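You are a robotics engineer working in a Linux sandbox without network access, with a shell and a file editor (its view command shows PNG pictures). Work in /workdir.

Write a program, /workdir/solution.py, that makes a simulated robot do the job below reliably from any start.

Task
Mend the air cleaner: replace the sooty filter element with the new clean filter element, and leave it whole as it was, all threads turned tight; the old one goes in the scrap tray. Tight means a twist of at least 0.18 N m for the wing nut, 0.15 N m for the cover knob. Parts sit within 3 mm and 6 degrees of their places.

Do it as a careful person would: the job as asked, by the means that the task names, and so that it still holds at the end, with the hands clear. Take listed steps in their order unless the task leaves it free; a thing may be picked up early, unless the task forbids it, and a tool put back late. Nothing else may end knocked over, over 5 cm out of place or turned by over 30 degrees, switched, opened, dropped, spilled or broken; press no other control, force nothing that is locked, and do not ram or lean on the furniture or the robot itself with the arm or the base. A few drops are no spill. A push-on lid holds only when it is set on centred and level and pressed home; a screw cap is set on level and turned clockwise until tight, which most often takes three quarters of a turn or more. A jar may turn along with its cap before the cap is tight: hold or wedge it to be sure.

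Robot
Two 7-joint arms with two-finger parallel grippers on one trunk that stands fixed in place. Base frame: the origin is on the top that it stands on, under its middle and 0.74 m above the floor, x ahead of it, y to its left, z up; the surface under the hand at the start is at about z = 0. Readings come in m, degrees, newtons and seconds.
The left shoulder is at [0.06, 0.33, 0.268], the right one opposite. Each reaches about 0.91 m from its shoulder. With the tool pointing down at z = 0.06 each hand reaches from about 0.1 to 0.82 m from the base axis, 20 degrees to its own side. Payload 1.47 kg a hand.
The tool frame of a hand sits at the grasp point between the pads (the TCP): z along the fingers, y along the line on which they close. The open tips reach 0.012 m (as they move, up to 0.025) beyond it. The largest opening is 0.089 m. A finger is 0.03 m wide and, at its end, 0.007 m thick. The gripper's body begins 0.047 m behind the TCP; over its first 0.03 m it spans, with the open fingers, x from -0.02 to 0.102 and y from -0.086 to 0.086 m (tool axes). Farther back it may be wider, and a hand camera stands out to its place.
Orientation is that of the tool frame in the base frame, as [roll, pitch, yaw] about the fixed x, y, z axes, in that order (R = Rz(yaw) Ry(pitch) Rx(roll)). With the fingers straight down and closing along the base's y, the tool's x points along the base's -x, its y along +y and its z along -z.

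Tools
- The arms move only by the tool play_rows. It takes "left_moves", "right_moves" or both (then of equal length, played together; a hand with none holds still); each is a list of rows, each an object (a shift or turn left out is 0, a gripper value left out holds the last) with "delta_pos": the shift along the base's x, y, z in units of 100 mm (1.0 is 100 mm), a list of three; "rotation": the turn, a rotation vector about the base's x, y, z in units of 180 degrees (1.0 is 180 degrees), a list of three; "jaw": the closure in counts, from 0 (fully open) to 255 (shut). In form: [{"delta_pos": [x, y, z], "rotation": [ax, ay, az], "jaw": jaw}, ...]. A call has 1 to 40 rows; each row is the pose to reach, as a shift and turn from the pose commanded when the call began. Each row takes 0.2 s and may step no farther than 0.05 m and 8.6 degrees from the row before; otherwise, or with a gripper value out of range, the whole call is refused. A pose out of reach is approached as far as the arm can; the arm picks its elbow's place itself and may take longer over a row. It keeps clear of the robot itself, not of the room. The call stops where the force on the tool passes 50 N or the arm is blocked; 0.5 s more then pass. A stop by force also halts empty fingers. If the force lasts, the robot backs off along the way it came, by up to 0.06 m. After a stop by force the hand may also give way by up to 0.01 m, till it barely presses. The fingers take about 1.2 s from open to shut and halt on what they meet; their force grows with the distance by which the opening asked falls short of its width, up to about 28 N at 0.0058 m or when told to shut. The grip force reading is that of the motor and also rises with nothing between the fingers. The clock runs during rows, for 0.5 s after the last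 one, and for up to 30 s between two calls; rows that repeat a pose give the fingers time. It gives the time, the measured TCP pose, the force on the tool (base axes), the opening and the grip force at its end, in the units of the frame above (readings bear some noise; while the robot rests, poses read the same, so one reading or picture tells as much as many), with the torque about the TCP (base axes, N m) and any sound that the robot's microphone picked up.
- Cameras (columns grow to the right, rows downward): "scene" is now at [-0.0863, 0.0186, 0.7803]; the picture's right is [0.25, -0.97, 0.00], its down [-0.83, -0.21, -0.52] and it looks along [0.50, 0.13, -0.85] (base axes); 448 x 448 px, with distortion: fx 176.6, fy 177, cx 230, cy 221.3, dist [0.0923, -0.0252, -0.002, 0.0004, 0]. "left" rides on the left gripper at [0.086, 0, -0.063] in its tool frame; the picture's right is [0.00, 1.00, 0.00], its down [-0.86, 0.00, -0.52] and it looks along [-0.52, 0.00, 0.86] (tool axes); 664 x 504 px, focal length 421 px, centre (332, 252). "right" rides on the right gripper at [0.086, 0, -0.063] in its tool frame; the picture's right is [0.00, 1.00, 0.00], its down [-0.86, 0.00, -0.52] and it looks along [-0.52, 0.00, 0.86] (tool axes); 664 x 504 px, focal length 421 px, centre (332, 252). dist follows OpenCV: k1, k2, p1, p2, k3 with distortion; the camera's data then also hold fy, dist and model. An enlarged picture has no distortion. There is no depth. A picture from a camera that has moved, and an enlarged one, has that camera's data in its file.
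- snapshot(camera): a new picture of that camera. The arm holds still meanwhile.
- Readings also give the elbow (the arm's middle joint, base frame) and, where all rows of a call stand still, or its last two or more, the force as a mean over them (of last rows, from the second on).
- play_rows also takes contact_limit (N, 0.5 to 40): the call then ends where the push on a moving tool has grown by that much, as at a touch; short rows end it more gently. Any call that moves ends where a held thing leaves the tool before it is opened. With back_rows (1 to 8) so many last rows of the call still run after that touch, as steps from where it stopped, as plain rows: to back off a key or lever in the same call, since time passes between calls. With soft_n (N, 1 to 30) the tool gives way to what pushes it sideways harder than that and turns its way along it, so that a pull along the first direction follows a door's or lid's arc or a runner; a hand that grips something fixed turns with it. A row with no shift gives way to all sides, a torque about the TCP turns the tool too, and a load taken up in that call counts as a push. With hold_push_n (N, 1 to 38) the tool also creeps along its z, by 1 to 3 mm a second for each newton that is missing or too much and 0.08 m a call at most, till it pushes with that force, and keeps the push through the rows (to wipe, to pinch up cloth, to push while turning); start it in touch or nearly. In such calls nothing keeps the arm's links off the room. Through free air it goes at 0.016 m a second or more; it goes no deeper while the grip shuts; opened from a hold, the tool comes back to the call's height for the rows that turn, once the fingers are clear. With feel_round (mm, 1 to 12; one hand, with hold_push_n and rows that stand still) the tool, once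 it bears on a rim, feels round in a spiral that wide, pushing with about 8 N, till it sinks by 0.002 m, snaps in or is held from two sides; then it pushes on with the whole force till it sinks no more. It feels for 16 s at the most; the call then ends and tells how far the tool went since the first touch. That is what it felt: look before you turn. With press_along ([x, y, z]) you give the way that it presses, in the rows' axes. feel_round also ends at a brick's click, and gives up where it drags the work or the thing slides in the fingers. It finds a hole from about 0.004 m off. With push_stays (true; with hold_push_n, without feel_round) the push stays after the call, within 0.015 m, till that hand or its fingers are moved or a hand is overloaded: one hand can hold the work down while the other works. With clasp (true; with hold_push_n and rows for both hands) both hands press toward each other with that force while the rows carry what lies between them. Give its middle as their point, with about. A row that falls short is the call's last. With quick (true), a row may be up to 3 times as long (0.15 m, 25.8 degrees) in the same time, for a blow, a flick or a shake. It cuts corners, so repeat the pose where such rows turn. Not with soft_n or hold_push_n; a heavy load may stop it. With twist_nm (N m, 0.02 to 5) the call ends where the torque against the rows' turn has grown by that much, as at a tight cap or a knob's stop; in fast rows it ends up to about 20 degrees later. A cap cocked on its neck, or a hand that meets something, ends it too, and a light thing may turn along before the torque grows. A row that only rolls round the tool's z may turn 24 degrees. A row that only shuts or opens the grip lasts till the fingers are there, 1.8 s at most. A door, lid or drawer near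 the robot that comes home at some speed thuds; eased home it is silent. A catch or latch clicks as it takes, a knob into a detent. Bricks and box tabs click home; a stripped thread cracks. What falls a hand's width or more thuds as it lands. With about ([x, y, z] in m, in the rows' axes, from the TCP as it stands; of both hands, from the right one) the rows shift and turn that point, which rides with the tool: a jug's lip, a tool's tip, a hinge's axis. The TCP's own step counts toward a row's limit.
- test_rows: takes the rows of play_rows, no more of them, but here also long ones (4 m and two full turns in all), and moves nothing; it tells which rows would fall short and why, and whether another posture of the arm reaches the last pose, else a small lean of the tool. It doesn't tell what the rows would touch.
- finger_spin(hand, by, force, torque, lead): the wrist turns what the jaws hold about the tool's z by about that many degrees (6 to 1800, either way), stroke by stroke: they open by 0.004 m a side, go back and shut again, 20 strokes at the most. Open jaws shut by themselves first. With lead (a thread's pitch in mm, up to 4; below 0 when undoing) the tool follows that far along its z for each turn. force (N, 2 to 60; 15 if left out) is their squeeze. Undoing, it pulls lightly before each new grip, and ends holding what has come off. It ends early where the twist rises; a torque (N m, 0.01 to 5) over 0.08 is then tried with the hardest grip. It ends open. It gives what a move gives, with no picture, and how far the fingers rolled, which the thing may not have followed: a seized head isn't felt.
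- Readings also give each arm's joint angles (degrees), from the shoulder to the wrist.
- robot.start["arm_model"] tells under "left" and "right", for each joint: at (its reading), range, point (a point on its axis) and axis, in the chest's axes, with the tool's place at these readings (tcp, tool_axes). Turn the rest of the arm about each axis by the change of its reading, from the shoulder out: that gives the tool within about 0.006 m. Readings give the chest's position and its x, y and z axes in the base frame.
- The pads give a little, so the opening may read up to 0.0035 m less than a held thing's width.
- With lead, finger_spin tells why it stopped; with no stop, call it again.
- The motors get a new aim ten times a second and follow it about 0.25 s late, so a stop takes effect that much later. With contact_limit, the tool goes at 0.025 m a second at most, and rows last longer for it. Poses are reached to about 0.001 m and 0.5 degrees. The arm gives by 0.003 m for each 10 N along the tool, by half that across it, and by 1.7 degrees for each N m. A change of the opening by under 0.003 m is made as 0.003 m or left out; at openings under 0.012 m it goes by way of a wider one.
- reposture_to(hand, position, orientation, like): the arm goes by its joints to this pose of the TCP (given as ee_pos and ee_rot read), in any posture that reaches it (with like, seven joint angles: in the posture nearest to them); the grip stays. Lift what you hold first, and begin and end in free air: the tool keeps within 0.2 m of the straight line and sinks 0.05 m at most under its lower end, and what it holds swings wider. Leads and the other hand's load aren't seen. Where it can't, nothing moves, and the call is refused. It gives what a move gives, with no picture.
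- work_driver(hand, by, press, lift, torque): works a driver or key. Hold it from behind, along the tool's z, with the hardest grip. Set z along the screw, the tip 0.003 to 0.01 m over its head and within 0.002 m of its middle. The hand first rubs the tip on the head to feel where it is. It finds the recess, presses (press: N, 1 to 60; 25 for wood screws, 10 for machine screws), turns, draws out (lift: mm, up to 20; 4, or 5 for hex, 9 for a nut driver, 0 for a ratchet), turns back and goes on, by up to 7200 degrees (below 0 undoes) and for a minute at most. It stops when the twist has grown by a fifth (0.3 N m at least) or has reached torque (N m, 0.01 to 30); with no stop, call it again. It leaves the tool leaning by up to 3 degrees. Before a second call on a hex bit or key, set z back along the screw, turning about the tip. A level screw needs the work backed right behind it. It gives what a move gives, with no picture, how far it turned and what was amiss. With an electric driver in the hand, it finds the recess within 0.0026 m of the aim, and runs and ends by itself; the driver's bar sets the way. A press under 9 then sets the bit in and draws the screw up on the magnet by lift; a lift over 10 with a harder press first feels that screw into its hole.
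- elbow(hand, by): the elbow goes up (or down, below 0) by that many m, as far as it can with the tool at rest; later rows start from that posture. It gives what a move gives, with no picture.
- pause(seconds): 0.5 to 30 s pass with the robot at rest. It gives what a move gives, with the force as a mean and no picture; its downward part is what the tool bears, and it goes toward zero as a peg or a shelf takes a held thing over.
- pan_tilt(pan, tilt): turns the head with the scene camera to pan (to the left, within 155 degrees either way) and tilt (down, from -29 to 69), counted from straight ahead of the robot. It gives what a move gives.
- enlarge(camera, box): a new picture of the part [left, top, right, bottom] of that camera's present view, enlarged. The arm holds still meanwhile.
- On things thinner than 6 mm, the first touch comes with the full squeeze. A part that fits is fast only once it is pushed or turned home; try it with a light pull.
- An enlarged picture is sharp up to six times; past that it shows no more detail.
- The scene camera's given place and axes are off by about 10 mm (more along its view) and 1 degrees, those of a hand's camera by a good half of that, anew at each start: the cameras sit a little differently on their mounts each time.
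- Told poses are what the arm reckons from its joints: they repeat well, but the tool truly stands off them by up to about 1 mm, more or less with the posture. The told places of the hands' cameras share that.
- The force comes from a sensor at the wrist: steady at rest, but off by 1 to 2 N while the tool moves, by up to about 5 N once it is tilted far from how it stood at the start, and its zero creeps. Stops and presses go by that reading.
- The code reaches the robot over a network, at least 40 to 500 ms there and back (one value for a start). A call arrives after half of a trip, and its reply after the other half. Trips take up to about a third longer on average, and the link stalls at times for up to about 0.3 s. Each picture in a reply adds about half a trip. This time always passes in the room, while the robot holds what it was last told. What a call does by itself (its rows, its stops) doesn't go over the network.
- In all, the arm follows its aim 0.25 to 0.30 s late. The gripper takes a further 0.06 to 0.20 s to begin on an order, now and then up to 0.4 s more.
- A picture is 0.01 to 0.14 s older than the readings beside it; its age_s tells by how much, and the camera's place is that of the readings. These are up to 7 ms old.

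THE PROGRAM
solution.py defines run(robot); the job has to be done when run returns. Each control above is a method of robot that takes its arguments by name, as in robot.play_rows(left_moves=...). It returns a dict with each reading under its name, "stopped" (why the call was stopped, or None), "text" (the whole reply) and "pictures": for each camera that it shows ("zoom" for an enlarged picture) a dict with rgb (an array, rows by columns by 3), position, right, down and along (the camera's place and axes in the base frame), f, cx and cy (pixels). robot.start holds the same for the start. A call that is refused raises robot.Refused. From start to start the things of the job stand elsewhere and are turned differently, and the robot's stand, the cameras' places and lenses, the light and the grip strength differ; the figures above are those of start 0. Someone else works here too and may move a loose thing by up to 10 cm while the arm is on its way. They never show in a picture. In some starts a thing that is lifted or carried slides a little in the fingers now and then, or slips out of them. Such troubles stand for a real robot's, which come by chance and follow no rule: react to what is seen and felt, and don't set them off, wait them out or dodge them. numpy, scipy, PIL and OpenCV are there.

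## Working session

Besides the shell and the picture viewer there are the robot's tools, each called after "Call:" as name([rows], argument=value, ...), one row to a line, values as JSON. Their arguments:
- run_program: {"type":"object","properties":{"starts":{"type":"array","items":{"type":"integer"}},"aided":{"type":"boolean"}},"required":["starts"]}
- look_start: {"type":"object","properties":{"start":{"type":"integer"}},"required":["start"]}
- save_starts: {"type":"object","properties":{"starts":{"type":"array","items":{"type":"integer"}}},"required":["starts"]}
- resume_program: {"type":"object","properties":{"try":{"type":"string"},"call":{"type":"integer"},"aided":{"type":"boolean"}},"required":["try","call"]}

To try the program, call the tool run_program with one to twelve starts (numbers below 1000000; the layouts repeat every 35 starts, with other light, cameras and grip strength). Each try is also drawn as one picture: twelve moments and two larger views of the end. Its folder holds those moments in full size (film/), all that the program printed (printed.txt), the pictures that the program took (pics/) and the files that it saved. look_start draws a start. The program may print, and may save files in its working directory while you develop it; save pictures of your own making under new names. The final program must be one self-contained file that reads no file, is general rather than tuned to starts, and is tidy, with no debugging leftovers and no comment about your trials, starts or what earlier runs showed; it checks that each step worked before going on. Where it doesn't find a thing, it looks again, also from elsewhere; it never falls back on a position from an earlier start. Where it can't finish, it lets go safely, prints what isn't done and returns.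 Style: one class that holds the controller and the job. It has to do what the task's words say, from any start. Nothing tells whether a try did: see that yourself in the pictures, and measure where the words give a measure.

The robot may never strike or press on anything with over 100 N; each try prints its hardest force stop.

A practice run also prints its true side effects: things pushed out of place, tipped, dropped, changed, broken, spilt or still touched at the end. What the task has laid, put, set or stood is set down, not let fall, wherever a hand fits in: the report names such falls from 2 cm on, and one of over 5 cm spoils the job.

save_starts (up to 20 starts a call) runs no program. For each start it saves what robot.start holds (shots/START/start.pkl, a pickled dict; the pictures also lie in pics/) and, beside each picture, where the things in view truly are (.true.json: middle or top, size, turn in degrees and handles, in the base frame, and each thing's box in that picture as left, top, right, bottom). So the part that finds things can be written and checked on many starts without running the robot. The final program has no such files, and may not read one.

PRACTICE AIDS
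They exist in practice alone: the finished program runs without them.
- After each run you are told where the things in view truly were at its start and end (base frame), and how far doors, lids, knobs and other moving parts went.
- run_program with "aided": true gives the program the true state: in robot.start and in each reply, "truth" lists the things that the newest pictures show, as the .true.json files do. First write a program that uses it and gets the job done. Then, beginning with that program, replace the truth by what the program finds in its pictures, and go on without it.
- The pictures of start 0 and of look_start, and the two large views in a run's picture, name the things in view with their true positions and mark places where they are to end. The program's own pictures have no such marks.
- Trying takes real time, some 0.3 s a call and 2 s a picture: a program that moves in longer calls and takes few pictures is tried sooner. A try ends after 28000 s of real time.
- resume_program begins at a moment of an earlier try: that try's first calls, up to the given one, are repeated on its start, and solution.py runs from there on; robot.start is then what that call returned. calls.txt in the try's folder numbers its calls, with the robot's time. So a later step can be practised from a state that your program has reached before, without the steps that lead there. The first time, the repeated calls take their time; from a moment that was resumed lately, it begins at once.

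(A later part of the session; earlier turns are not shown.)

```bash
cd /workdir; cat src/60_handling.py; cat dev/plan.py dev/d_log.py dev/d_full.py dev/mock.py dev/lay.py
```

```text
    # ------------------------------------------------------------------ taking parts

    def upright(self, pose, z=0.0):
        return self.frame(*pose[:2, 3], z, self.yaw_of(pose))

    def place_of(self, name):
        return self.things["cleaner"] @ self.stack[name] if name in self.stack else self.things[name]

    def grasp_paths(self, name, pose, on_cleaner):
        """For each way to take a part, the stations that the hand has to pass."""
        part, paths = PARTS[name], []
        x, y, z = pose[:3, 3] + (0, 0, part["grip"])
        hover = CLEAR_Z + part["grip"] if on_cleaner else z + 0.08
        for yaw in self.yaw_of(pose) + np.array(part["yaws"]):
            paths.append([(x, y, hover, yaw), (x, y, z, yaw)])
            if on_cleaner and "twist" in part:
                paths[-1] += [(x, y, z, yaw + 180), (x, y, hover, yaw + 180)]
        return np.array(paths)

    def effort(self, hand, paths, name, ignore):
        """How awkward the best of these paths is for an arm; infinite if it can follow none."""
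        choices = self.best_postures(hand, np.array(paths), self.hand_balls(PARTS[name]["opening"]),
                                     ignore, other_posture=self.rests.get(self.other(hand)))
        return choices[0][3] if choices else np.inf

    def effort_to_take(self, hand, name):
        on_cleaner = name in self.stack
        return self.effort(hand, self.grasp_paths(name, self.place_of(name), on_cleaner), name,
                           ("cleaner",) if on_cleaner else (name,))

    def sight_cleaner(self, view):
        """Measure the cleaner anew, since the arm's reckoning varies a little with its posture."""
        pose, merit = self.measure([view], [("cleaner", np.eye(4))], self.things["cleaner"],
                                   (0.003, 0.003, 0.002, 0.6, 0, 0), self.mounted() + view["held"])
        if merit > 0.5:
            self.things["cleaner"] = self.upright(pose)

    def sight_on_cleaner(self, view, name):
        """Measure the uppermost part on the cleaner; tell whether it shows about at its seat."""
        self.sight_cleaner(view)
        others = [(other, pose) for other, pose in self.mounted() if other != name]
        threaded = "twist" in PARTS[name]
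        reach = ((0.0005, 0.0005, 0.004, PARTS[name]["period"] / 2, 0, 0) if threaded
                 else (0.004, 0.004, 0.005, 8, 3, 3))
        pose, merit = self.measure([view], [(name, np.eye(4))], self.place_of(name), reach, others,
                                   ("cleaner",))
        if merit > SURE:
            self.stack[name] = np.linalg.inv(self.things["cleaner"]) @ pose
        return merit > SURE

    def sight_on_table(self, view, name):
        """Measure a thing that stands on the table; tell whether it shows about where expected."""
        turn = PARTS[name]["period"] / 2 if "twist" in PARTS[name] else 20
        pose, merit = self.measure([view], [(name, np.eye(4))], self.things[name],
                                   (0.016, 0.016, 0.0015, turn, 0, 0), view["held"])
        if merit > SURE:
            self.things[name] = self.upright(pose, self.things[name][2, 3])
        return merit > SURE

    def line_up(self, hand, name):
        """Bring the open hand over a part and look; returns the path to grasp it, or None."""
        part, on_cleaner = PARTS[name], name in self.stack
        prices = [0 if self.grasps.get(name, yaw) == yaw else 4 for yaw in part["yaws"]]
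        for _ in range(4):
            paths = self.grasp_paths(name, self.place_of(name), on_cleaner)
            k = self.approach(hand, paths, part["opening"], ("cleaner",) if on_cleaner else (name,),
                              prices)
            if k is None:
                return None
            self.set_jaws(hand, part["opening"])
            view = self.look(hand)
            if on_cleaner:
                if not self.sight_on_cleaner(view, name):
                    prices[k] += 10
                    continue
            elif not self.sight_on_table(view, name):
                self.find(hand, name)
                continue
            measured = self.grasp_paths(name, self.place_of(name), on_cleaner)
            turns = np.abs(self.wrap(measured[:, 0, 3] - paths[k, 0, 3]))
            k, path = turns.argmin(), measured[turns.argmin()]
            if turns[k] < 10 and np.linalg.norm(path[0, :2] - self.station(hand)[:2]) < 0.012:
                self.grasps[name] = part["yaws"][k]
                return path
        return None

    def take(self, hand, name):
        """Grasp a part and lift it, off its thread if it has one; tell whether the hand has it."""
        part, on_cleaner = PARTS[name], name in self.stack
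        path = self.line_up(hand, name)
        if path is None:
            return False
        self.move(hand, path[0])
        self.move_to_height(hand, max(path[1, 2] + 0.045, 0.215 * on_cleaner))
        taken = self.move(hand, path[1], step=0.005, contact_limit=6)
        if taken and on_cleaner and "twist" in part:
            taken = self.unscrew(hand, name)
        elif taken:
            taken = abs(self.set_jaws(hand, part.get("closed", 0.0)) - part["span"]) < 0.005
        if not taken:
            self.set_jaws(hand, part["opening"])
            self.move_to_height(hand, path[0, 2])
            return False
        held = self.frame(roll=180) @ self.frame(0, 0, -part["grip"], -self.grasps[name])
        self.loads[hand] = name, held
        (self.stack if on_cleaner else self.things).pop(name)
        self.move_to_height(hand, path[0, 2], step=0.01)
        return self.holds(hand)

    def holds(self, hand):
        """Whether the jaws still hold their load; a lost one is taken to lie under the hand."""
        name, held = self.loads[hand]
        if self.width(hand) > PARTS[name]["span"] - 0.006 and self.state[hand + "_grip_force"] > 4:
            return True
        self.loads[hand] = None
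        self.things[name] = self.upright(self.tool(hand) @ held)
        return False

    def carry(self, hand, paths, ignore=(), prices=None):
        """Take the load to the start of one of the paths and see how it sits in the jaws there.
        Returns the path's number and the view, or two None."""
        k = self.approach(hand, paths, ignore=ignore, prices=prices)
        if k is None or not self.holds(hand):
            return None, None
        view, (name, held), flip = self.look(hand), self.loads[hand], self.frame(roll=180)
        pose, merit = self.measure([view], [(name, flip @ held)], view["tool"] @ flip,
                                   (0.008, 0.0015, 0.008, 3, 12, 0))
        if merit > SURE:
            self.loads[hand] = name, np.linalg.inv(view["tool"]) @ pose @ flip @ held
            view["held"] = [(name, pose @ flip @ held)]
        return k, view

    # ------------------------------------------------------------------ setting parts down

    def station_for(self, hand, pose):
        """The station at which the load has this pose."""
        return self.numbers_of(pose @ np.linalg.inv(self.loads[hand][1]) @ self.frame(roll=180))[:5]

    def lower(self, hand, z, guarded):
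        """Sink till the load touches, which is expected at height z. Returns how much higher it
        did; the last stretch is gone with a light touch."""
        sinking = self.station(hand)[2] < z + guarded or self.move_to_height(hand, z + guarded)
        if sinking and self.move_to_height(hand, z + 0.006, step=0.004, contact_limit=4):
            self.move_to_height(hand, z - 0.005, step=0.002, contact_limit=3)
        return self.station(hand)[2] - z

    def let_go(self, hand, height):
        name, _ = self.loads[hand]
        self.set_jaws(hand, PARTS[name]["opening"])
        self.loads[hand] = None
        self.move_to_height(hand, self.station(hand)[2] + 0.025, step=0.015)
        self.move(hand, [*self.station(hand)[:2], height, self.station(hand)[3]])

    def set_down(self, hand, pose):
        """Stand the load on the table or in the tray, at a pose under the hand, and check it."""
        name, goal = self.loads[hand][0], self.station_for(hand, pose)
        self.move(hand, [*goal[:2], self.station(hand)[2], *goal[3:]])
        self.lower(hand, goal[2], 0.035)
        if not self.holds(hand):
            return False
        self.let_go(hand, goal[2] + 0.08)
        self.things[name] = pose
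        return self.sight_on_table(self.look(hand), name)

    def drop_paths(self, name, poses):
        """The paths on which a hand looks at these places, and then sets a part down there."""
        paths = np.array([self.grasp_paths(name, pose, False)[0] for pose in poses])
        paths[:, :, 3] += self.grasps.get(name, 0)
        paths[:, 0, 2] += 0.13
        return paths

    def set_aside(self, hand, shared=False):
        """Set the load down on bare table; if it is shared, where the other hand can take it."""
        name = self.loads[hand][0]
        spots = self.spots(SIDE if shared else [hand], name)
        for first in range(0, len(spots), 6):
            offers = [(self.frame(*spot, yaw - self.grasps[name]), price)
                      for spot, price in spots[first:first + 6] for yaw in range(0, 360, 45)]
            if shared:
                offers = self.within_reach(self.other(hand), name, offers)
            if not offers:
                continue
            poses, prices = zip(*offers)
            k, view = self.carry(hand, self.drop_paths(name, poses), prices=prices)
            if not self.loads[hand]:
                return False
            if view:
                self.note_table(view)
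                cells, leeway = self.leeway(name)
                nearest = np.linalg.norm(cells - poses[k][:3, 3], axis=-1).argmin()
                return leeway.flat[nearest] > 0.004 and self.set_down(hand, poses[k])
        raise RuntimeError(f"there is no room to set the {name} down")

    def within_reach(self, hand, name, offers):
        """Those of the offered poses at which a hand could take a part, priced by its effort."""
        paths = [self.grasp_paths(name, pose, False) for pose, _ in offers]
        choices = self.best_postures(hand, np.concatenate(paths),
                                     self.hand_balls(PARTS[name]["opening"]),
                                     other_posture=self.rests.get(self.other(hand)))
        efforts = {k // len(paths[0]): cost for k, _, _, cost in reversed(choices)}
        return [(offers[k][0], offers[k][1] + cost) for k, cost in efforts.items()]

    def tray_poses(self):
        return [self.things["tray"] @ self.frame(z=0.004, yaw=yaw + flip)
                for yaw in (0, 25, -25, 50, -50) for flip in (0, 180)]

    def scrap(self, hand):
        """Stand the load in the scrap tray."""
        name, before = self.loads[hand][0], self.things["tray"]
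        prices = np.repeat([0, 1, 1, 3, 3], 2)
        k, view = self.carry(hand, self.drop_paths(name, self.tray_poses()), ("tray",), prices)
        if view is None:
            return False
        if not self.sight_on_table(view, "tray"):
            self.find(hand, "tray")
            return False
        if abs(self.wrap(self.yaw_of(self.things["tray"]) - self.yaw_of(before))) > 25:
            return False
        return self.set_down(hand, self.tray_poses()[k])

    # ------------------------------------------------------------------ fitting parts

    def seat_of(self, name, yaw):
        """Where a part belongs on the cleaner; the sleeve has to follow the element."""
        below = self.stack.get("new element", np.eye(4)) if name == "sleeve" else np.eye(4)
        return self.things["cleaner"] @ self.upright(below, PARTS[name]["seat"]) @ self.frame(yaw=yaw)

    def fit(self, hand):
        """Put the load on the cleaner, screw it tight if it has a thread, and check how it sits."""
        name = self.loads[hand][0]
        part, threaded = PARTS[name], "twist" in PARTS[name]
        yaws = range(0, 360, 30) if threaded else (0, 180)
        paths = []
        for yaw in yaws:
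            x, y, z, turn, _ = self.station_for(hand, self.seat_of(name, yaw))
            paths.append([(x, y, CLEAR_Z + part["grip"], turn), (x, y, z, turn)])
            paths[-1] += [(x, y, z, turn - 180)] if threaded else []
        prices = None if threaded or name == "new element" else (0, 8)
        k, view = self.carry(hand, paths, ("cleaner",), prices)
        if view is None:
            return False
        self.sight_cleaner(view)
        seat = self.seat_of(name, yaws[k])
        goal = self.station_for(hand, seat)
        hover = self.station(hand)[2]
        self.move(hand, [*goal[:2], hover, *goal[3:]])
        start = goal[2] + (0.0045 if threaded else 0.0)
        short = self.lower(hand, start, 0.183 - part["seat"])
        if not self.holds(hand):
            return False
        if short > 0.003 or threaded and not self.screw_on(hand, name, seat):
            self.move_to_height(hand, hover, step=0.01)
            return False
        self.let_go(hand, CLEAR_Z + 0.02)
        self.stack[name] = np.linalg.inv(self.things["cleaner"]) @ seat
        if not self.sight_on_cleaner(self.look(hand), name):
            return False
        x, y, z, yaw, pitch, roll = self.numbers_of(self.stack[name])
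        return threaded or (np.linalg.norm([x, y, z - part["seat"]]) < 0.0027
                            and np.linalg.norm([self.wrap(yaw, 180), pitch, roll]) < 4.5)

    # ------------------------------------------------------------------ threads

    def roll(self, hand, turn, lead=0.0, **options):
        """Turn the hand about the upright through its grasp point, following a thread."""
        here = self.station(hand)[:4]
        goal = here + [0, 0, lead * turn / 360, turn]
        return self.play(hand, self.line(here, goal, turn=23), **options)

    def regrip(self, hand, name, start, turn):
        """Let go of a threaded part, roll back by about this turn to start, and shut the jaws."""
        here = self.station(hand)
        centred = [*start[:3], here[3]]
        back = [*start[:3], here[3] + turn + self.wrap(start[3] - here[3] - turn)]
        self.play(hand, [PARTS[name]["opening"], *self.line(here, centred),
                         *self.line(centred, back, turn=23), 0.0])

    def on_thread(self, hand):
        """Whether what the jaws hold resists a light pull."""
        before, z = self.force(hand)[2], self.station(hand)[2]
        self.move_to_height(hand, z + 0.003)
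        resists = self.force(hand)[2] < before - 2.5
        resists = resists or not self.move_to_height(hand, z + 0.008, step=0.002, contact_limit=4)
        if resists:
            self.move_to_height(hand, z)
        return resists

    def unscrew(self, hand, name):
        """Undo a thread by half turns, till a light pull lifts the part."""
        start = self.station(hand)[:4]
        self.set_jaws(hand, 0.0)
        for count in range(1, 25):
            self.roll(hand, 180, LEAD)
            if abs(self.width(hand) - PARTS[name]["span"]) > 0.006:
                return False
            if not self.on_thread(hand):
                self.strokes.setdefault(name, count)
                return True
            start[2] += LEAD / 2 * (count < 14)
            self.regrip(hand, name, start, -180)
        return False

    def twist(self, hand, readings):
        """The mean torque about the upright over a few readings."""
        total = 0.0
        for _ in range(readings):
            total += self.call("pause", seconds=0.5)[hand + "_ft_torque"][2]
        return total / readings

    def screw_on(self, hand, name, seat):
        """Start the load on its thread, run it down by half turns and tighten it."""
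        idle = self.twist(hand, 6)
        first = self.station(hand)
        first[2] -= 0.0007
        circle = [self.station_for(hand, seat @ self.frame(yaw=-yaw)) for yaw in np.arange(0, 181, 7.5)]
        for station in circle:
            station[2] = first[2]
        for _ in range(2):
            self.play(hand, circle)
            if self.on_thread(hand):
                break
            self.play(hand, [station + [0, 0, 0.002, 0, 0] for station in circle[::-1]])
        else:
            return False
        start = np.array([*seat[:2, 3], seat[2, 3] + PARTS[name]["grip"] + 0.001, first[3]])
        for count in range(2, 25):
            self.regrip(hand, name, start, 180)
            if self.roll(hand, -180, LEAD, twist_nm=0.12):
                continue
            while (left := 180 + self.wrap(self.station(hand)[3] - start[3] + 90) - 90) > 2:
                self.roll(hand, -min(left, 5))
                wanted = idle + PARTS[name]["twist"]
                if self.twist(hand, 2) > wanted and self.twist(hand, 4) > wanted - 0.02:
                    return True
        return False

    # ------------------------------------------------------------------ the job

    def choose_hand(self):
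        """The arm that has the easier work at the cleaner and can do the most without help."""
        costs = {}
        for hand in SIDE:
            costs[hand] = sum(min(self.effort_to_take(hand, name), 200) for name in ("nut", "sleeve"))
            costs[hand] += min(self.effort_to_take(hand, "new element"), 12)
            costs[hand] += min(self.effort_to_scrap(hand), 12)
            costs[hand] += 2 * max(0, 10 - len(self.spots([hand], "cover")))
        return min(costs, key=costs.get)

    def effort_to_scrap(self, hand):
        return self.effort(hand, self.drop_paths("old element", self.tray_poses()), "old element",
                           ("tray",))

    def transfer(self, name, hand, deliver):
        """Have a hand take a part and deliver it; the other passes on what is out of its reach."""
        for _ in range(10):
            taker = next((holder for holder in SIDE if self.loads[holder]), None)
            if taker is None:
                efforts = {hand: self.effort_to_take(hand, name)}
                if efforts[hand] > 15:
                    efforts[self.other(hand)] = self.effort_to_take(self.other(hand), name) + 12
                taker = min(efforts, key=efforts.get)
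                self.take_turn(taker)
                if not self.take(taker, name):
                    continue
            if taker != hand:
                self.set_aside(taker, shared=True)
            elif deliver(hand):
                return
        raise RuntimeError(f"the {name} could not be moved to its place")

    def mend(self):
        self.survey()
        for hand in SIDE:
            self.rest(hand)
        hand = self.choose_hand()
        for name in reversed(AS_FOUND[1:]):
            self.transfer(name, hand, self.set_aside)
        efforts = {arm: self.effort_to_scrap(arm) + 12 * (arm != hand) for arm in SIDE}
        self.transfer("old element", min(efforts, key=efforts.get), self.scrap)
        for name in AS_LEFT:
            self.transfer(name, hand, self.fit)
        self.rest(hand)
import sys,pickle,time,os,glob; sys.path[:0]=['/workdir','/workdir/dev']
import solution as S,mock,numpy as np,cv2
from logs import load
from logs2 import load2
np.set_printoptions(precision=3,suppress=True,linewidth=200)
T=pickle.load(open('/workdir/dev/truth.pkl','rb'))
class M(mock.Mock):
    def pause(s,seconds): s.t+=0.8; return s.reply()
    def reply(s):
        r=super().reply()
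        for h in s.A: r[h+'_grip_force']=28
        return r
class J(S.AirCleanerJob):
    verbose=False; mingap=1; notes=[]
    def survey(self):
        s=self.s; f=f'/workdir/dev/cache/{s}.pkl'
        if not os.path.exists(f):
            runs=sorted(glob.glob(f'/workdir/runs/02[2-9]_start{s}/log.pkl'))
            L=load2(runs[0].split('/')[3]) if runs else load(T[s]['run']); keep=dict(self.state)
            V=[self.view_of(h,self.robot.start['pictures'][h]) for h in S.SIDE]
            for e in L: self.state.update(e['state']); V.append(self.view_of(e['hand'],e['pic']))
            self.take_stock(V,("cleaner", "leaflet", "tray", "new element")); self.state=keep
            pickle.dump((self.things,self.bare_table(V)),open(f,'wb'))
        self.things,self.bare=pickle.load(open(f,'rb'))
        for n in ('cleaner','new element'):
            t=T[s].get({'cleaner':'filter cover','new element':'clean filter element'}[n]); self.things[n]=self.frame(*t['centre'][:2],0,t['yaw'])
        for hand in sorted(S.SIDE, key=lambda hand: -S.SIDE[hand] * self.station(hand)[1]): self.rest(hand)
    def look(self,hand): self.aim[hand]=self.tool(hand); return {'tool':self.tool(hand),'held':[]}
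    def measure(self,views,group,pose,*a,**k): return pose,0.9
    def note_table(self,v): pass
    def calibrate(self,hand):
        V=[]
        for height, aside in ((0.32, 0.07), (0.32, -0.07), (0.24, 0.0)): V+=self.look_from_above(hand, self.things["cleaner"], height, V, aside)
        self.notes.append('cal %s %s'%(hand[0],[(round(self.yaw_of(v['tool'])),round(v['tool'][2,3],2)) for v in V])); self.mounts[hand]=np.eye(4)
    def set_jaws(self,hand,w):
        r=super().set_jaws(hand,w)
        if w<self.span+1e-4: self.robot.w[hand]=self.span; self.state[hand+'_width']=r=self.span
        return r
    def take(self,hand,name):
        self.span=S.PARTS[name]['span']; r=super().take(hand,name); self.notes.append(('' if r else '!!')+hand[0]+':'+name[:3]); return r
    def unscrew(self,hand,name):
        st=self.station(hand)[:4]
        for i in range(2): self.roll(hand,180); self.regrip(hand,name,st,-180)
        self.roll(hand,180); self.set_jaws(hand,0); return True
    def screw_on(self,hand,name,seat):
        st=self.station(hand)[:4]
        for i in range(2): self.roll(hand,-180); self.regrip(hand,name,st,180)
        self.roll(hand,-90); self.set_jaws(hand,0); return True
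    def lower(self,hand,z,g): self.move_to_height(hand,z); return 0
    def approach(self,hand,options,width=None,ignore=(),prices=None):
        k=super().approach(hand,options,width,ignore,prices)
        if k is None: self.notes.append('NONE')
        else:
            tb=self.hand_balls(self.width(hand) if width is None else width,self.loads[hand]); o=np.array(options[k],float); o[:,3]+=self.station(hand)[3]-o[0,3]
            _,g,_=self.rehearse(hand,self.posture(hand)[None],o[None],tb,ignore)
            if g[0]<0.01: self.notes.append('(gap %.0f)'%(g[0]*1000))
        return k
    def set_down(self,hand,pose):
        self.placed.append((self.loads[hand][0],pose)); return super().set_down(hand,pose)
def draw(j,s):
    im=cv2.cvtColor((j.bare*200).astype('u1'),cv2.COLOR_GRAY2BGR); im=cv2.resize(im,None,fx=4,fy=4,interpolation=cv2.INTER_NEAREST)
    def px(p): return ((p[...,:2]-S.WORK_AREA[:2])*400+2).astype(np.int32)
    for n,p in j.first+j.placed:
        l,b,_=S.PARTS[n]['size']; c=j.apply(p,np.array([[1,1,0],[1,-1,0],[-1,-1,0],[-1,1,0]])*[l/2,b/2,0]); cv2.polylines(im,[px(c)],True,(0,0,255) if (n,p) in [] or any(p is q for _,q in j.placed) else (255,128,0),1); cv2.putText(im,n[:2],tuple(px(p[:3,3]).tolist()),0,0.35,(0,160,0),1)
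    for y in (0.33,-0.33): cv2.circle(im,tuple(px(np.array([0.06,y])).tolist()),20,(255,0,255),1)
    im=np.ascontiguousarray(np.rot90(im[::-1],1)); cv2.putText(im,str(s),(5,25),0,0.8,(0,255,255),2); return im
if __name__=='__main__':
    os.makedirs('/workdir/dev/cache',exist_ok=True)
    for s in (map(int,sys.argv[1:]) if sys.argv[1:] else range(35)):
        r=M(s); j=J(r); j.s=s; j.notes=[]; j.placed=[]; t=time.time(); j.span=0
        sv=j.survey
        def survey(): sv(); j.first=list(j.things.items())
        j.survey=survey
        try: j.mend()
        except RuntimeError as e: j.notes.append('GAVE UP '+str(e))
        print(s,'cpu %.0f t %.0f rep %d'%(time.time()-t,r.t,r.nrep),*j.notes,flush=True); cv2.imwrite(f'/workdir/dev/cache/{s}.png',draw(j,s))

import sys,pickle,time
np.set_printoptions(precision=4,suppress=True,linewidth=200)
TRUE={'cleaner':'filter cover','leaflet':'air cleaner leaflet','tray':'scrap tray','new element':'clean filter element','old element':'sooty filter element','sleeve':'foam sleeve','plate':'filter plate','nut':'wing nut','cover':'filter cover','knob':'cover knob'}
class Dev(AirCleanerJob):
    ncall=0; truth={}; fresh={}; nview=0
    def say(self,*a): print('[%d %.0f]'%(self.ncall,self.state['time']),*a)
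    def call(self,control,**a):
        t=time.time()
        try: rep=super().call(control,**a)
        except self.robot.Refused as e:
            self.say('   REFUSED',control,e); raise
        self.ncall+=1
        if rep.get('truth'):
            self.fresh={t['name']:t for t in rep['truth'] if 'centre' in t}; self.truth.update(self.fresh)
        if control=='snapshot':
            p=dict(rep['pictures'][a['camera']]); p['rgb']=cv2.imencode('.jpg',p['rgb'],[cv2.IMWRITE_JPEG_QUALITY,98,cv2.IMWRITE_JPEG_SAMPLING_FACTOR,cv2.IMWRITE_JPEG_SAMPLING_FACTOR_444])[1].tobytes()
            self.nview+=1
            with open('log.pkl','ab') as f: pickle.dump(dict(n=self.ncall,hand=a['camera'],pic=p,state={k:v for k,v in self.state.items() if k not in('pictures','arm_model')},truth=rep.get('truth'),mem=self.memory()),f)
            self.say('   look',self.nview-1,a['camera'],self.station(a['camera']))
        elif control!='pause':
            h=a.get('hand') or ('left' if 'left_moves' in a else 'right')
            extra=[l for l in rep['text'].split('\n') if not l.startswith(('left_','right_','time','chest','head')) and 'joints allow' not in l and l.strip()]
            self.say('  ',control[:4],h[0],len(a.get(h+'_moves',())),{k:v for k,v in a.items() if k not in('hand','left_moves','right_moves','position','orientation','like')} or '',np.array([*self.state[h+'_ee_pos'],self.state[h+'_ee_rot'][2]]),'w',self.width(h),self.state[h+'_grip_force'],'F',self.force(h),'Tz',self.state[h+'_ft_torque'][2],'q',np.round(self.state[h+'_joint angles']).astype(int),(' | '.join(extra))[:260])
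        return rep
    def memory(self): return {k:getattr(self,k) for k in('lenses','mounts','wood','bare','things','stack','loads','grasps','strokes','rests','aim','hand') if hasattr(self,k)}
    def off(self,name,pose):
        t=self.fresh.get(TRUE[name]) or self.truth.get(TRUE[name])
        if not t: return ''
        c=self.apply(pose,(0,0,t['size'][2]/2))
        return 'err %s %s%s'%(np.round([*(c[:2]-t['centre'][:2])*1000,(pose[2,3]-t['foot_top_z'][0])*1000*(name!='cleaner'),self.wrap(self.yaw_of(pose)-t['yaw'],PARTS[name]['period'])],1),'tilt %s'%t['tilt'] if t['tilt'] else '','' if TRUE[name] in self.fresh else '(old)')
    def search(self,name,views,*a,**k):
        t=time.time(); pose,sc=super().search(name,views,*a,**k); self.say('search',name,len(views),self.numbers_of(pose)[:4],'%.2f'%sc,self.off(name,pose),'%.1fs'%(time.time()-t)); return pose,sc
    def measure(self,views,group,pose,reach,*a,**k):
        t=time.time(); p,m=super().measure(views,group,pose,reach,*a,**k); d=self.numbers_of(np.linalg.inv(pose)@p)
        self.say('measure',group[0][0],'shift',np.round([*d[:3]*1000,*d[3:]],1),'merit %.2f'%m,self.off(group[0][0],p@group[0][1]),'%.1fs'%(time.time()-t)); return p,m
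    def approach(self,hand,options,*a,**k):
        t=time.time(); r=super().approach(hand,options,*a,**k); self.say('approach',hand,len(options),'->',r,'%.1fs'%(time.time()-t)); return r
def run(robot):
    sys.stdout=open('out.txt','w',buffering=1)
    j=Dev(robot)
    try: j.mend(); print('DONE')
    except RuntimeError as e: print('GAVE UP',e)
    except Exception:
        import traceback; traceback.print_exc(file=sys.stdout)
import sys,numpy as np,pickle
sys.path.insert(0,'/workdir/dev')
from kin0 import *
class Mock:
    class Refused(Exception): pass
    def __init__(s,i):
        s.start=pickle.load(open(f'/workdir/shots/{i}/start.pkl','rb')); st=s.start
        s.A={h:Arm(st['arm_model'][h],np.array(st['chest position'])) for h in('left','right')}
        s.q={h:np.radians(st[h+'_joint angles']) for h in s.A}; s.w={h:0.0888 for h in s.A}; s.t=0; s.rng=np.random.default_rng(i); s.nrep=0
    def reply(s):
        r={'time':s.t,'stopped':None,'text':''}
        for h in s.A:
            p,R,_,_=s.A[h].fk(s.q[h]); r[h+'_ee_pos']=list(p); r[h+'_ee_rot']=list(Rot.from_matrix(R).as_euler('xyz',degrees=True))
            r[h+'_joint angles']=np.degrees(s.q[h]).round(1).tolist(); r[h+'_width']=s.w[h]; r[h+'_wrist_force']=[0,0,0]
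        return r
    def play_rows(s,left_moves=None,right_moves=None,**k):
        h='left' if left_moves else 'right'; p0,R0,_,_=s.A[h].fk(s.q[h]); lp=np.zeros(3); lr=np.zeros(3)
        for r in left_moves or right_moves:
            d=np.array(r['delta_pos'])/10; rv=np.array(r['rotation'])*np.pi
            assert np.linalg.norm(d-lp)<0.0501 and np.degrees((Rot.from_rotvec(rv)*Rot.from_rotvec(lr).inv()).magnitude())<24.1,(d-lp,rv,lr); lp=d; lr=rv
            s.q[h]=s.A[h].follow(s.q[h],p0+d,Rot.from_rotvec(rv).as_matrix()@R0,n=2); s.t+=0.2
            if 'jaw' in r: s.w[h]=0.0888*(1-r['jaw']/255)
        s.t+=0.8; return s.reply()
    def reposture_to(s,hand,position,orientation,like):
        s.t+=2.5; s.nrep+=1
        s.q[hand]=s.A[hand].follow(np.radians(like)+s.rng.normal(0,0.06,7),np.array(position),Rot.from_euler('xyz',orientation,degrees=True).as_matrix(),n=4); return s.reply()
    def snapshot(s,camera): return {'pictures':{camera:{'rgb':np.zeros((2,2,3),'u1')}}}
import pickle,numpy as np
T=pickle.load(open('/workdir/dev/truth.pkl','rb')); T0=pickle.load(open('/workdir/dev/truth0.pkl','rb'))
for s in range(35):
    t=dict(T0[s]); t.update(T[s]); o=[]
    for n in ('filter cover','air cleaner leaflet','scrap tray','clean filter element'):
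        o.append('%s (%.2f,%.2f,%4d)'%(n.split()[-1][:4],*t[n]['centre'][:2],t[n]['yaw']) if n in t else n.split()[-1][:4]+' ?'+' '*15)
    st=pickle.load(open(f'/workdir/shots/{s}/start.pkl','rb'))
    print(s,*o,'L',np.round(st['left_ee_pos'],2),'R',np.round(st['right_ee_pos'],2),T[s]['run'])
```

```bash
cd /workdir; python3 dev/lay.py; ls runs | tail -20; ls runs/023_start22 runs/023_start22/film; nproc; free -g
```

```text
0 cove (0.15,-0.03, -90) leaf (0.43,-0.03, -94) tray (0.17,0.20, -99) elem (0.01,0.19, 116) L [0.37 0.46 0.47] R [0.39 0.04 0.36] 017_start0
1 cove (0.15,0.17, -90) leaf (0.37,0.15, -71) tray (0.29,0.54,-105) elem (-0.01,0.48, 141) L [0.35 0.45 0.44] R [ 0.33 -0.33  0.36] 017_start1
2 cove (0.15,-0.03, -90) leaf (0.41,-0.01, -79) tray (0.22,0.36, -94) elem (0.02,0.18,-140) L [0.37 0.5  0.38] R [0.32 0.05 0.38] 018_start2
3 cove (0.15,-0.03, -90) leaf (0.42,-0.11, -76) tray (0.27,0.28, -85) elem (0.09,0.15, -56) L [0.34 0.36 0.43] R [0.32 0.05 0.37] 018_start3
4 cove (0.10,-0.12,  90) leaf ?                tray (0.08,-0.51,  77) elem (0.20,-0.30,-138) L [ 0.38 -0.07  0.38] R [ 0.34 -0.42  0.39] 017_start4
5 cove (0.12,0.12,-135) leaf (0.27,-0.07,-128) tray (0.46,0.30,-107) elem (0.01,0.21, -63) L [0.39 0.52 0.4 ] R [0.32 0.03 0.4 ] 017_start5
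6 cove (0.10,0.18,  90) leaf ?                tray (0.21,-0.21,  70) elem (0.23,0.02, 167) L [0.3  0.25 0.47] R [ 0.46 -0.07  0.44] 018_start6
7 cove (0.40,-0.12,  90) leaf (0.24,-0.05,  87) tray (0.45,-0.43, 114) elem (0.51,-0.21,-105) L [ 0.39 -0.    0.44] R [ 0.3  -0.35  0.4 ] 017_start7
8 cove (0.10,0.18,  90) leaf ?                tray (0.19,-0.09,-127) elem (0.24,0.20,  78) L [0.39 0.41 0.41] R [0.32 0.04 0.41] 018_start8
9 cove (0.05,0.13,  90) leaf ?                tray (0.18,-0.02, -40) elem (0.14,-0.16, 173) L [0.37 0.27 0.46] R [ 0.39 -0.05  0.44] 017_start9
10 cove (0.15,-0.13, -90) leaf (0.39,-0.22, -74) tray (0.16,0.13, -85) elem (0.02,0.16,  83) L [0.36 0.16 0.39] R [ 0.37 -0.13  0.43] 018_start10
11 cove (0.15,0.07, -90) leaf (0.40,-0.04, -99) tray (0.21,0.35, -87) elem (0.05,0.20,  31) L [0.36 0.48 0.43] R [0.38 0.07 0.39] 018_start11
12 cove (0.10,-0.12,  90) leaf ?                tray (0.06,-0.52, 111) elem (0.20,-0.32,  79) L [ 0.31 -0.06  0.43] R [ 0.4  -0.5   0.38] 018_start12
13 cove (0.05,0.13,  90) leaf ?                tray (0.00,-0.15,  98) elem (0.18,0.03,-131) L [0.39 0.44 0.4 ] R [0.39 0.   0.41] 017_start13
14 cove (0.09,0.09,-135) leaf (0.24,-0.11,-122) tray (0.42,0.30,-159) elem (0.23,0.23, 134) L [0.3  0.42 0.45] R [0.39 0.   0.42] 018_start14
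15 cove (0.05,-0.17,  90) leaf ?                tray (0.03,-0.57, 102) elem (0.18,-0.47,  60) L [ 0.32 -0.03  0.44] R [ 0.4  -0.46  0.44] 017_start15
16 cove (0.15,-0.03, -90) leaf (0.40,-0.08, -74) tray (0.23,0.37,-109) elem (0.02,0.21, 133) L [0.32 0.42 0.38] R [0.39 0.01 0.39] 018_start16
17 cove (0.10,0.18,  90) leaf ?                tray (0.18,-0.12, -99) elem (0.20,0.05,-112) L [0.38 0.51 0.46] R [0.39 0.06 0.34] 018_start17
18 cove (0.05,-0.17,  90) leaf ?                tray (0.03,-0.57,  71) elem (0.20,-0.31, -22) L [ 0.39 -0.03  0.37] R [ 0.37 -0.47  0.4 ] 018_start18
19 cove (0.40,-0.12,  90) leaf (0.20,0.00,  83) tray (0.36,-0.38,  56) elem (0.53,-0.40,  47) L [ 0.39 -0.02  0.36] R [ 0.38 -0.52  0.37] 018_start19
20 cove (0.10,0.18,  90) leaf ?                tray (0.17,-0.07, 167) elem (0.25,0.11, -64) L [0.42 0.49 0.36] R [0.31 0.06 0.41] 019_start20
21 cove (0.05,-0.17,  90) leaf ?                tray (0.21,-0.40,  73) elem (0.20,-0.14, 105) L [ 0.32 -0.02  0.47] R [ 0.33 -0.37  0.41] 019_start21
22 cove (0.40,0.18,  90) leaf (0.24,0.15,  90) tray (0.30,-0.22,  88) elem (0.48,0.02,  57) L [0.35 0.17 0.42] R [ 0.37 -0.13  0.46] 019_start22
23 cove (0.10,-0.17,  90) leaf ?                tray (0.20,-0.57,  96) elem (0.20,-0.30,-126) L [ 0.32 -0.02  0.44] R [ 0.37 -0.39  0.42] 019_start23
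24 cove (0.15,-0.03, -90) leaf (0.44,0.07, -87) tray (0.23,0.25,-113) elem (0.06,0.18, 130) L [0.32 0.47 0.42] R [0.32 0.01 0.45] 019_start24
25 cove (0.05,-0.17,  90) leaf ?                tray (0.07,-0.52,  92) elem (0.20,-0.28,  75) L [ 0.32 -0.04  0.42] R [ 0.38 -0.53  0.42] 019_start25
26 cove (0.35,0.13,  90) leaf (0.19,0.01,  88) tray (0.44,-0.17, -73) elem (0.38,0.01,   2) L [0.36 0.16 0.38] R [ 0.36 -0.16  0.38] 019_start26
27 cove (0.40,0.08,  90) leaf (0.23,0.10,  88) tray (0.25,-0.31, 108) elem (0.57,-0.02,-118) L [0.38 0.08 0.46] R [ 0.36 -0.16  0.45] 019_start27
28 cove (0.15,-0.03, -90) leaf (0.45,0.01, -98) tray (0.20,0.30, -71) elem (0.06,0.18, -68) L [0.36 0.43 0.37] R [0.39 0.02 0.42] 019_start28
29 cove (0.10,0.18,  90) leaf ?                tray (0.13,-0.05,  92) elem (0.26,-0.12, 179) L [0.35 0.3  0.4 ] R [ 0.39 -0.01  0.43] 019_start29
30 cove (0.05,0.13,  90) leaf ?                tray (0.05,-0.16,  96) elem (0.22,-0.12,  75) L [0.37 0.12 0.44] R [ 0.34 -0.2   0.44] 019_start30
31 cove (0.15,0.07, -90) leaf (0.41,0.01, -89) tray (0.22,0.33, -85) elem (0.00,0.20, 119) L [0.35 0.37 0.41] R [0.39 0.02 0.38] 019_start31
32 cove (0.05,-0.17,  90) leaf ?                tray (0.10,-0.57, 101) elem (0.19,-0.29,  26) L [ 0.32 -0.01  0.46] R [ 0.37 -0.39  0.4 ] 020_start32
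33 cove (0.40,0.08,  90) leaf (0.21,-0.05,  97) tray (0.45,-0.32, 117) elem (0.51,-0.07,  20) L [0.37 0.12 0.37] R [ 0.33 -0.22  0.44] 020_start33
34 cove (0.15,-0.13, -90) leaf (0.46,-0.19, -91) tray (0.18,0.09, 118) elem (0.01,0.09,   1) L [0.38 0.09 0.4 ] R [ 0.32 -0.23  0.46] 020_start34
020_start33
020_start34
021_start29
022_start0
022_start14
022_start15
022_start22
022_start26
022_start27
022_start33
022_start4
022_start5
022_start7
022_start8
022_start9
023_start22
023_start27
023_start33
023_start7
024_start33
runs/023_start22:
calls.txt
film
film.png
log.pkl
out.txt
pics
printed.txt
solution.py

runs/023_start22/film:
00_0s.png
01_23s.png
02_69s.png
03_103s.png
04_139s.png
05_196s.png
06_247s.png
07_346s.png
08_431s.png
09_535s.png
10_732s.png
11_774s.png
2
               total        used        free      shared  buff/cache   available
Mem:               3           0           3           0           0           3
Swap:              0           0           0
```

View /workdir/start0/pics/000_scene.png

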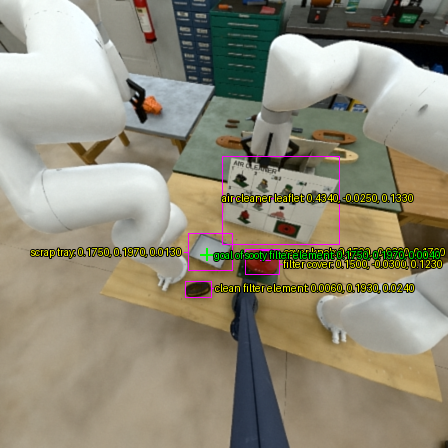

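```bash
cd /workdir; grep -v "^\[[0-9]* [0-9]*\]    play" runs/023_start22/out.txt | cut -c1-200 | head -120
```

```text
[1 5]    repo l 0  [ 0.3536  0.1682  0.4151 18.3   ] w 0.0888 0.1 F [ 0.4  0.1 -0.3] Tz 0.0 q [ 28 -25   1 110   0  95  47] 
[3 6]    look 0 left [ 0.3536  0.1682  0.4151 18.3    -0.1   ]
[4 11]    repo r 0  [  0.3702  -0.1264   0.4615 -13.1   ] w 0.0888 0.0 F [ 0.  -0.3 -0.1] Tz 0.01 q [ 52 -16 -14  94  -4 102  50] 
[6 12]    look 1 right [  0.3702  -0.1263   0.4615 -13.      -0.    ]
[6 12] search cleaner 4 [ 0.3964  0.1814  0.     90.    ] 0.77 err [-3.6  1.4 -0.  -0. ]  0.4s
[6 12] search leaflet 4 [ 0.212  0.168  0.    92.   ] 0.59 err [-16.  20.   0.  -1.]  0.6s
[7 16]    repo l 0  [ 0.2415  0.619   0.46   59.8   ] w 0.0888 0.0 F [ 0.4  0.1 -0.9] Tz 0.0 q [ -5 -28 -35  98 -16 105  19] 
[9 18]    look 2 left [ 0.2415  0.619   0.4601 59.8     0.1   ]
[10 21]    repo r 0  [  0.2399  -0.6198   0.4601 -59.9   ] w 0.0888 0.0 F [ 0.2 -0.1 -0.2] Tz 0.0 q [-39 -22 -14  99  -5 102   7] 
[12 22]    look 3 right [  0.2403  -0.6196   0.4601 -59.8      0.    ]
[13 25]    repo l 0  [0.5215 0.1379 0.4795 9.9   ] w 0.0888 0.0 F [ 0.4  0.2 -0.6] Tz 0.0 q [ 22  15   0  55   0 110  33] 
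[15 26]    look 4 left [ 0.5212  0.1386  0.4801 10.1    -0.2   ]
[16 31]    repo l 0  [ 0.17   -0.0009  0.4796 90.1   ] w 0.0888 0.2 F [ 0.6  0.  -0.7] Tz 0.0 q [ 58 -18  10  92   3 105 158] 
[18 32]    look 5 left [ 0.1701 -0.0009  0.4796 90.1    -0.1   ]
[19 37]    repo l 0  [ 0.3197  0.6002  0.46   24.9   ] w 0.0888 0.1 F [ 0.7  0.  -0.7] Tz -0.01 q [ -4 -18 -32  93 -10 102 -12] 
[20 40]    repo r 0  [  0.5199  -0.1382   0.4798 -10.    ] w 0.0888 0.1 F [ 0.   0.1 -0.3] Tz 0.0 q [ 22  15   1  56   0 110  33] 
[22 41]    look 6 right [  0.5199  -0.1397   0.4797 -10.      -0.1   ]
[23 45]    repo r 0  [  0.1698  -0.0003   0.4796 -89.9   ] w 0.0888 0.0 F [ 0.  -0.1  0. ] Tz 0.0 q [ 65 -18   5  93   1 105 160] 
[25 46]    look 7 right [  0.17    -0.0003   0.4799 -89.9     -0.    ]
[25 46] search cleaner 10 [ 0.3964  0.1736  0.     90.    ] 0.84 err [-3.6 -6.4 -0.  -0. ]  1.1s
[25 46] search leaflet 10 [ 0.228  0.144  0.    92.   ] 0.86 err [ 0. -4.  0. -1.]  1.8s
[25 46] search tray 10 [ 0.3    -0.2182  0.     90.    ] 0.92  1.4s
[25 46] search new element 10 [ 0.4818  0.0227  0.     54.    ] 0.85 err [-1.2  1.7  0.  -3. ]  3.3s
[26 56]    repo r 0  [  0.2397  -0.6202   0.4603 -60.2   ] w 0.0888 0.1 F [-0.3  0.1  0. ] Tz 0.0 q [-58 -20   0  99   0 102   2] 
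[29 63] approach left 48 -> 0 7.1s
[31 64]    look 8 left [ 0.4262  0.2439  0.3203  0.2    -0.2   ]
[32 69] approach left 48 -> 32 3.6s
[34 70]    look 9 left [   0.3215    0.182     0.3199 -120.        0.4   ]
[37 80] approach left 48 -> 16 10.7s
[39 82]    look 10 left [  0.3809   0.1998   0.2405 119.8     -0.2   ]
[39 82] measure cleaner shift [ 3.  -4.   3.7 -0.1 -0.3 -0.2] merit 0.82 err [ 0.2 -3.6 -0.  -0.1]  1.1s
[39 82] measure cleaner shift [ 7.3  0.2  3.8 -0.1  0.2  0.1] merit 0.80 err [-3.7  1.1 -0.  -0.1]  1.0s
[39 82] measure cleaner shift [ 9.1 -6.5  3.8 -0.  -0.1  0.3] merit 0.90 err [ 3.   2.7 -0.  -0. ]  2.0s
[39 82] measure cleaner shift [-0.  -0.  -0.3 -0.  -0.1 -0.1] merit 0.82 err [-0.1  0.1 -0.   0.3]  0.2s
[39 82] measure cleaner shift [ 0.1  0.1 -0.5 -0.   0.   0.2] merit 0.82 err [ 0.   0.3 -0.   0.3]  0.2s
[39 82] measure cleaner shift [ 0.1  0.1 -0.4  0.  -0.1  0.1] merit 0.86 err [-0.1  0.2 -0.   0.3]  0.1s
[41 93] approach left 6 -> 4 8.1s
[44 96]    look 11 left [  0.4      0.1802   0.239  -29.8      0.1   ]
[44 96] measure cleaner shift [-0.2  0.2 -0.2 -0.1  0.   0. ] merit 0.89 err [-0.3 -0.  -0.   0.2]  0.1s
[44 96] measure knob shift [ 0.1  0.  -0.1  0.2  0.   0. ] merit 0.77 err [-0.3  0.  -0.1  0.4]  0.1s
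[103 226] approach left 48 -> 11 5.9s
[105 227]    look 12 left [  0.5298   0.2401   0.2374 135.1     -0.    ]
[105 227] measure knob shift [-0.6 -0.  -0.7 -0.   0.3 -0. ] merit 0.76 err [ 0.3 -0.4 -0.8  0.1]  0.3s
[114 240]    look 13 left [  0.5292   0.2403   0.1081 135.2      0.1   ]
[114 240] measure knob shift [-0.4 -0.7  0.2 -0.1  0.   0. ] merit 0.80 err [ 0.4 -0.4  0.2 -0.1]  0.2s
[116 245] approach left 8 -> 1 3.0s
[119 248]    look 14 left [  0.4002   0.1806   0.3046 135.2      0.1   ]
[119 248] measure cleaner shift [-0.4 -0.  -0.1  0.   0.   0. ] merit 0.87 err [-0.2 -0.4 -0.   0.3]  0.1s
[119 248] measure cover shift [ 0.1  0.2 -0.7 -0.  -0.1  0.2] merit 0.85 err [-0.2 -0.4 -0.7  0.2]  0.1s
[126 264] approach left 48 -> 2 3.5s
[128 265]    look 15 left [ 0.4398  0.3796  0.3013 89.7    -0.2   ]
[128 265] measure cover shift [0.4 0.1 0.8 0.2 0.4 0. ] merit 0.83 err [-0.3 -0.1  0.1 -0.1]  1.2s
[137 279]    look 16 left [ 0.44    0.3795  0.1713 89.8    -0.2   ]
[137 279] measure cover shift [-0.1 -0.4 -0.3 -0.1  0.   0. ] merit 0.85 err [ 0.2 -0.4 -0.3  0.9]  0.3s
[139 287] approach left 2 -> 1 4.8s
[142 290]    look 17 left [  0.4      0.1792   0.2398 -89.7     -0.    ]
[142 290] measure cleaner shift [ 0.2 -0.2 -0.4 -0.   0.   0. ] merit 0.91 err [ -40.1 -200.2   -0.    46.2]  0.1s
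[142 290] measure nut shift [-0.  -0.1 -0.2 -0.5  0.   0. ] merit 0.58 err [ 0.1 -0.3 -0.2 -0.2]  0.1s
[200 426] approach left 48 -> 2 6.6s
[202 427]    look 18 left [ 0.569   0.1502  0.2382 89.9     0.    ]
[202 427] measure nut shift [ 0.1  0.3 -0.8 -2.  -0.2  0. ] merit 0.40 err [-0.4  0.4  0.5 16.9]  0.4s
[211 441]    look 19 left [ 0.5704  0.1504  0.1078 90.4     0.    ]
[211 441] measure nut shift [  0.2  -0.    0.  -18.    0.    0. ] merit 0.66 err [-0.  -0.2  0.   0. ]  0.5s
[213 446] approach left 8 -> 0 4.7s
[216 449]    look 20 left [ 0.4005  0.1797  0.2425 89.9    -0.    ]
[216 449] measure cleaner shift [ 0.1  0.3 -0.4  0.   0.   0. ] merit 0.88 err [ -40.4 -200.2   -0.    46.3]  0.1s
[216 449] measure plate shift [ 0.3 -0.  -0.4  0.4  0.3 -0.1] merit 0.92 err [-0.4  0.2 -0.4  0.7]  0.1s
[223 464] approach left 48 -> 2 7.3s
[225 466]    look 21 left [ 0.3294  0.4698  0.2411 90.3    -0.    ]
[225 466] measure plate shift [ 0.4  0.2 -0.2 -0.3  0.6  0. ] merit 0.86 err [-0.8 -0.  -0.6 -0. ]  0.9s
[234 479]    look 22 left [ 0.3308  0.4702  0.1107 90.3    -0.    ]
[234 479] measure plate shift [-0.2 -0.5 -0.3  0.1  0.   0. ] merit 0.93 err [-0.5 -0.2 -0.3  0.1]  0.4s
[236 485] approach left 2 -> 0 5.6s
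[239 488]    look 23 left [ 0.3995  0.1787  0.2611 90.2     0.    ]
[239 488] measure cleaner shift [-0.2 -0.3 -0.3  0.   0.   0. ] merit 0.88 err [ -40.  -200.4   -0.    46.3]  0.1s
[239 488] measure sleeve shift [-0.  -0.   0.2 -0.   0.2  0. ] merit 0.95 err [-0.  -0.4  0.2  0.2]  0.1s
[247 508] approach left 48 -> 41 19.6s
[249 510]    look 24 left [ 0.5398  0.5008  0.2593 44.9    -0.1   ]
[249 510] measure sleeve shift [ 0.3  0.2 -0.1  0.   0.3  0. ] merit 0.92 err [-0.2  0.   0.2 -0.1]  1.0s
[258 524]    look 25 left [ 0.54    0.4994  0.1289 44.9    -0.1   ]
[258 524] measure sleeve shift [ 0.3 -0.4  0.3 -0.1  0.   0. ] merit 0.95 err [-0.5 -0.1  0.3 -0.1]  0.3s
[260 529] approach left 2 -> 0 5.8s
[263 532]    look 26 left [ 0.3998  0.1796  0.2685 90.2     0.2   ]
[263 532] measure cleaner shift [ 0.1  0.3 -0.1  0.   0.   0. ] merit 0.83 err [ -40.3 -200.3   -0.    46.3]  0.1s
[263 532] measure old element shift [ 0.1  0.2 -0.3 -0.   0.   0.3] merit 0.83 err [-0.4 -0.2 -0.3  0.2]  0.1s
[270 549] approach left 10 -> 4 6.7s
[272 550]    look 27 left [ 0.3002 -0.2178  0.2694 65.     -0.2   ]
[272 550] measure old element shift [-0.   0.1  0.3 -0.1  0.5  0. ] merit 0.84 err [-0.   0.  -0.3 -0.1]  1.3s
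[272 550] measure tray shift [ 0.6  0.6 -0.7 -1.6  0.   0. ] merit 0.86 err [-0.6 -0.6 -0.7  0.4]  0.1s
[281 565]    look 28 left [ 0.2997 -0.218   0.1395 63.8    -0.1   ]
[281 565] measure old element shift [-0.2 -0.6 -0.2  0.3  0.   0. ] merit 0.85 err [-0.1 -0.  -0.2  0.7]  0.3s
[283 569] approach left 2 -> 0 3.2s
[286 572]    look 29 left [ 0.4818  0.023   0.1362 54.      0.2   ]
[286 572] measure new element shift [-0.7 -1.9 -0.2  2.9  0.   0. ] merit 0.88 err [-0.1  0.  -0.2 -0.1]  0.3s
[293 584] approach left 2 -> 0 1.7s
[296 586]    look 30 left [ 0.4829  0.0208  0.1365 56.8     0.2   ]
[296 586] measure new element shift [  7.  -11.8   0.    1.9   0.    0. ] merit 0.05 err [-54.4   7.5   0.   -8.2]  0.3s
[298 590] approach left 48 -> 8 4.5s
[300 591]    look 31 left [ 0.4973  0.0473  0.2596 59.7    -0.3   ]
[300 591] search new element 1 [ 0.5511  0.0165  0.     72.    ] 0.71 err [0.1 3.5 0.  5. ]  0.1s
[302 594] approach left 2 -> 0 3.7s
[305 597]    look 32 left [ 0.5518  0.0166  0.136  72.1     0.3   ]
[305 597] measure new element shift [-2.9 -1.1 -0.1 -4.9  0.   0. ] merit 0.93 err [ 0.3  0.4 -0.1  0.1]  0.4s
[312 611] approach left 2 -> 0 5.7s
[314 612]    look 33 left [ 0.3993  0.1795  0.2677 90.5    -0.2   ]
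[314 612] measure new element shift [ 0.4  0.1 -0.4  0.2  0.4  0. ] merit 0.81 err [-0.8 -0.3 -0.7  0.7]  1.3s
[314 612] measure cleaner shift [ 0.2  0.  -0.3 -0.   0.   0. ] merit 0.92 err [ -40.3 -200.1   -0.    46.3]  0.1s
[323 629]    look 34 left [ 0.4001  0.1795  0.2318 90.     -0.2   ]
[323 629] measure cleaner shift [ 0.3  0.  -0.3 -0.   0.   0. ] merit 0.84 err [ -40.3 -199.9   -0.    46.3]  0.1s
[323 629] measure new element shift [-0.8 -0.2 -0.9 -0.2  0.6  0. ] merit 0.85 err [-0.1 -0.4 -0.9  0.1]  0.2s
[326 636] approach left 2 -> 0 6.1s
[329 638]    look 35 left [ 0.5401  0.4995  0.1295 44.7    -0.1   ]
[329 638] measure sleeve shift [-0.1 -0.4  0.4 -0.   0.   0. ] merit 0.95 err [-0.3 -0.4  0.4 -0.1]  0.4s
[336 650] approach left 2 -> 0 1.4s
[339 652]    look 36 left [ 0.5414  0.4994  0.1287 45.2    -0.    ]
[339 652] measure sleeve shift [ 0.3 -0.3  0.2  0.1  0.   0. ] merit 0.95 err [ 0.2 -0.4  0.2 -0. ]  0.4s
[346 664] approach left 2 -> 0 1.2s
[349 666]    look 37 left [ 0.5414  0.4996  0.1288 45.1    -0.    ]
[349 666] measure sleeve shift [-0.   0.8  0.3  0.   0.   0. ] merit 0.96 err [-0.4  0.2  0.3 -0. ]  0.3s
[355 678] approach left 2 -> 0 1.4s
```

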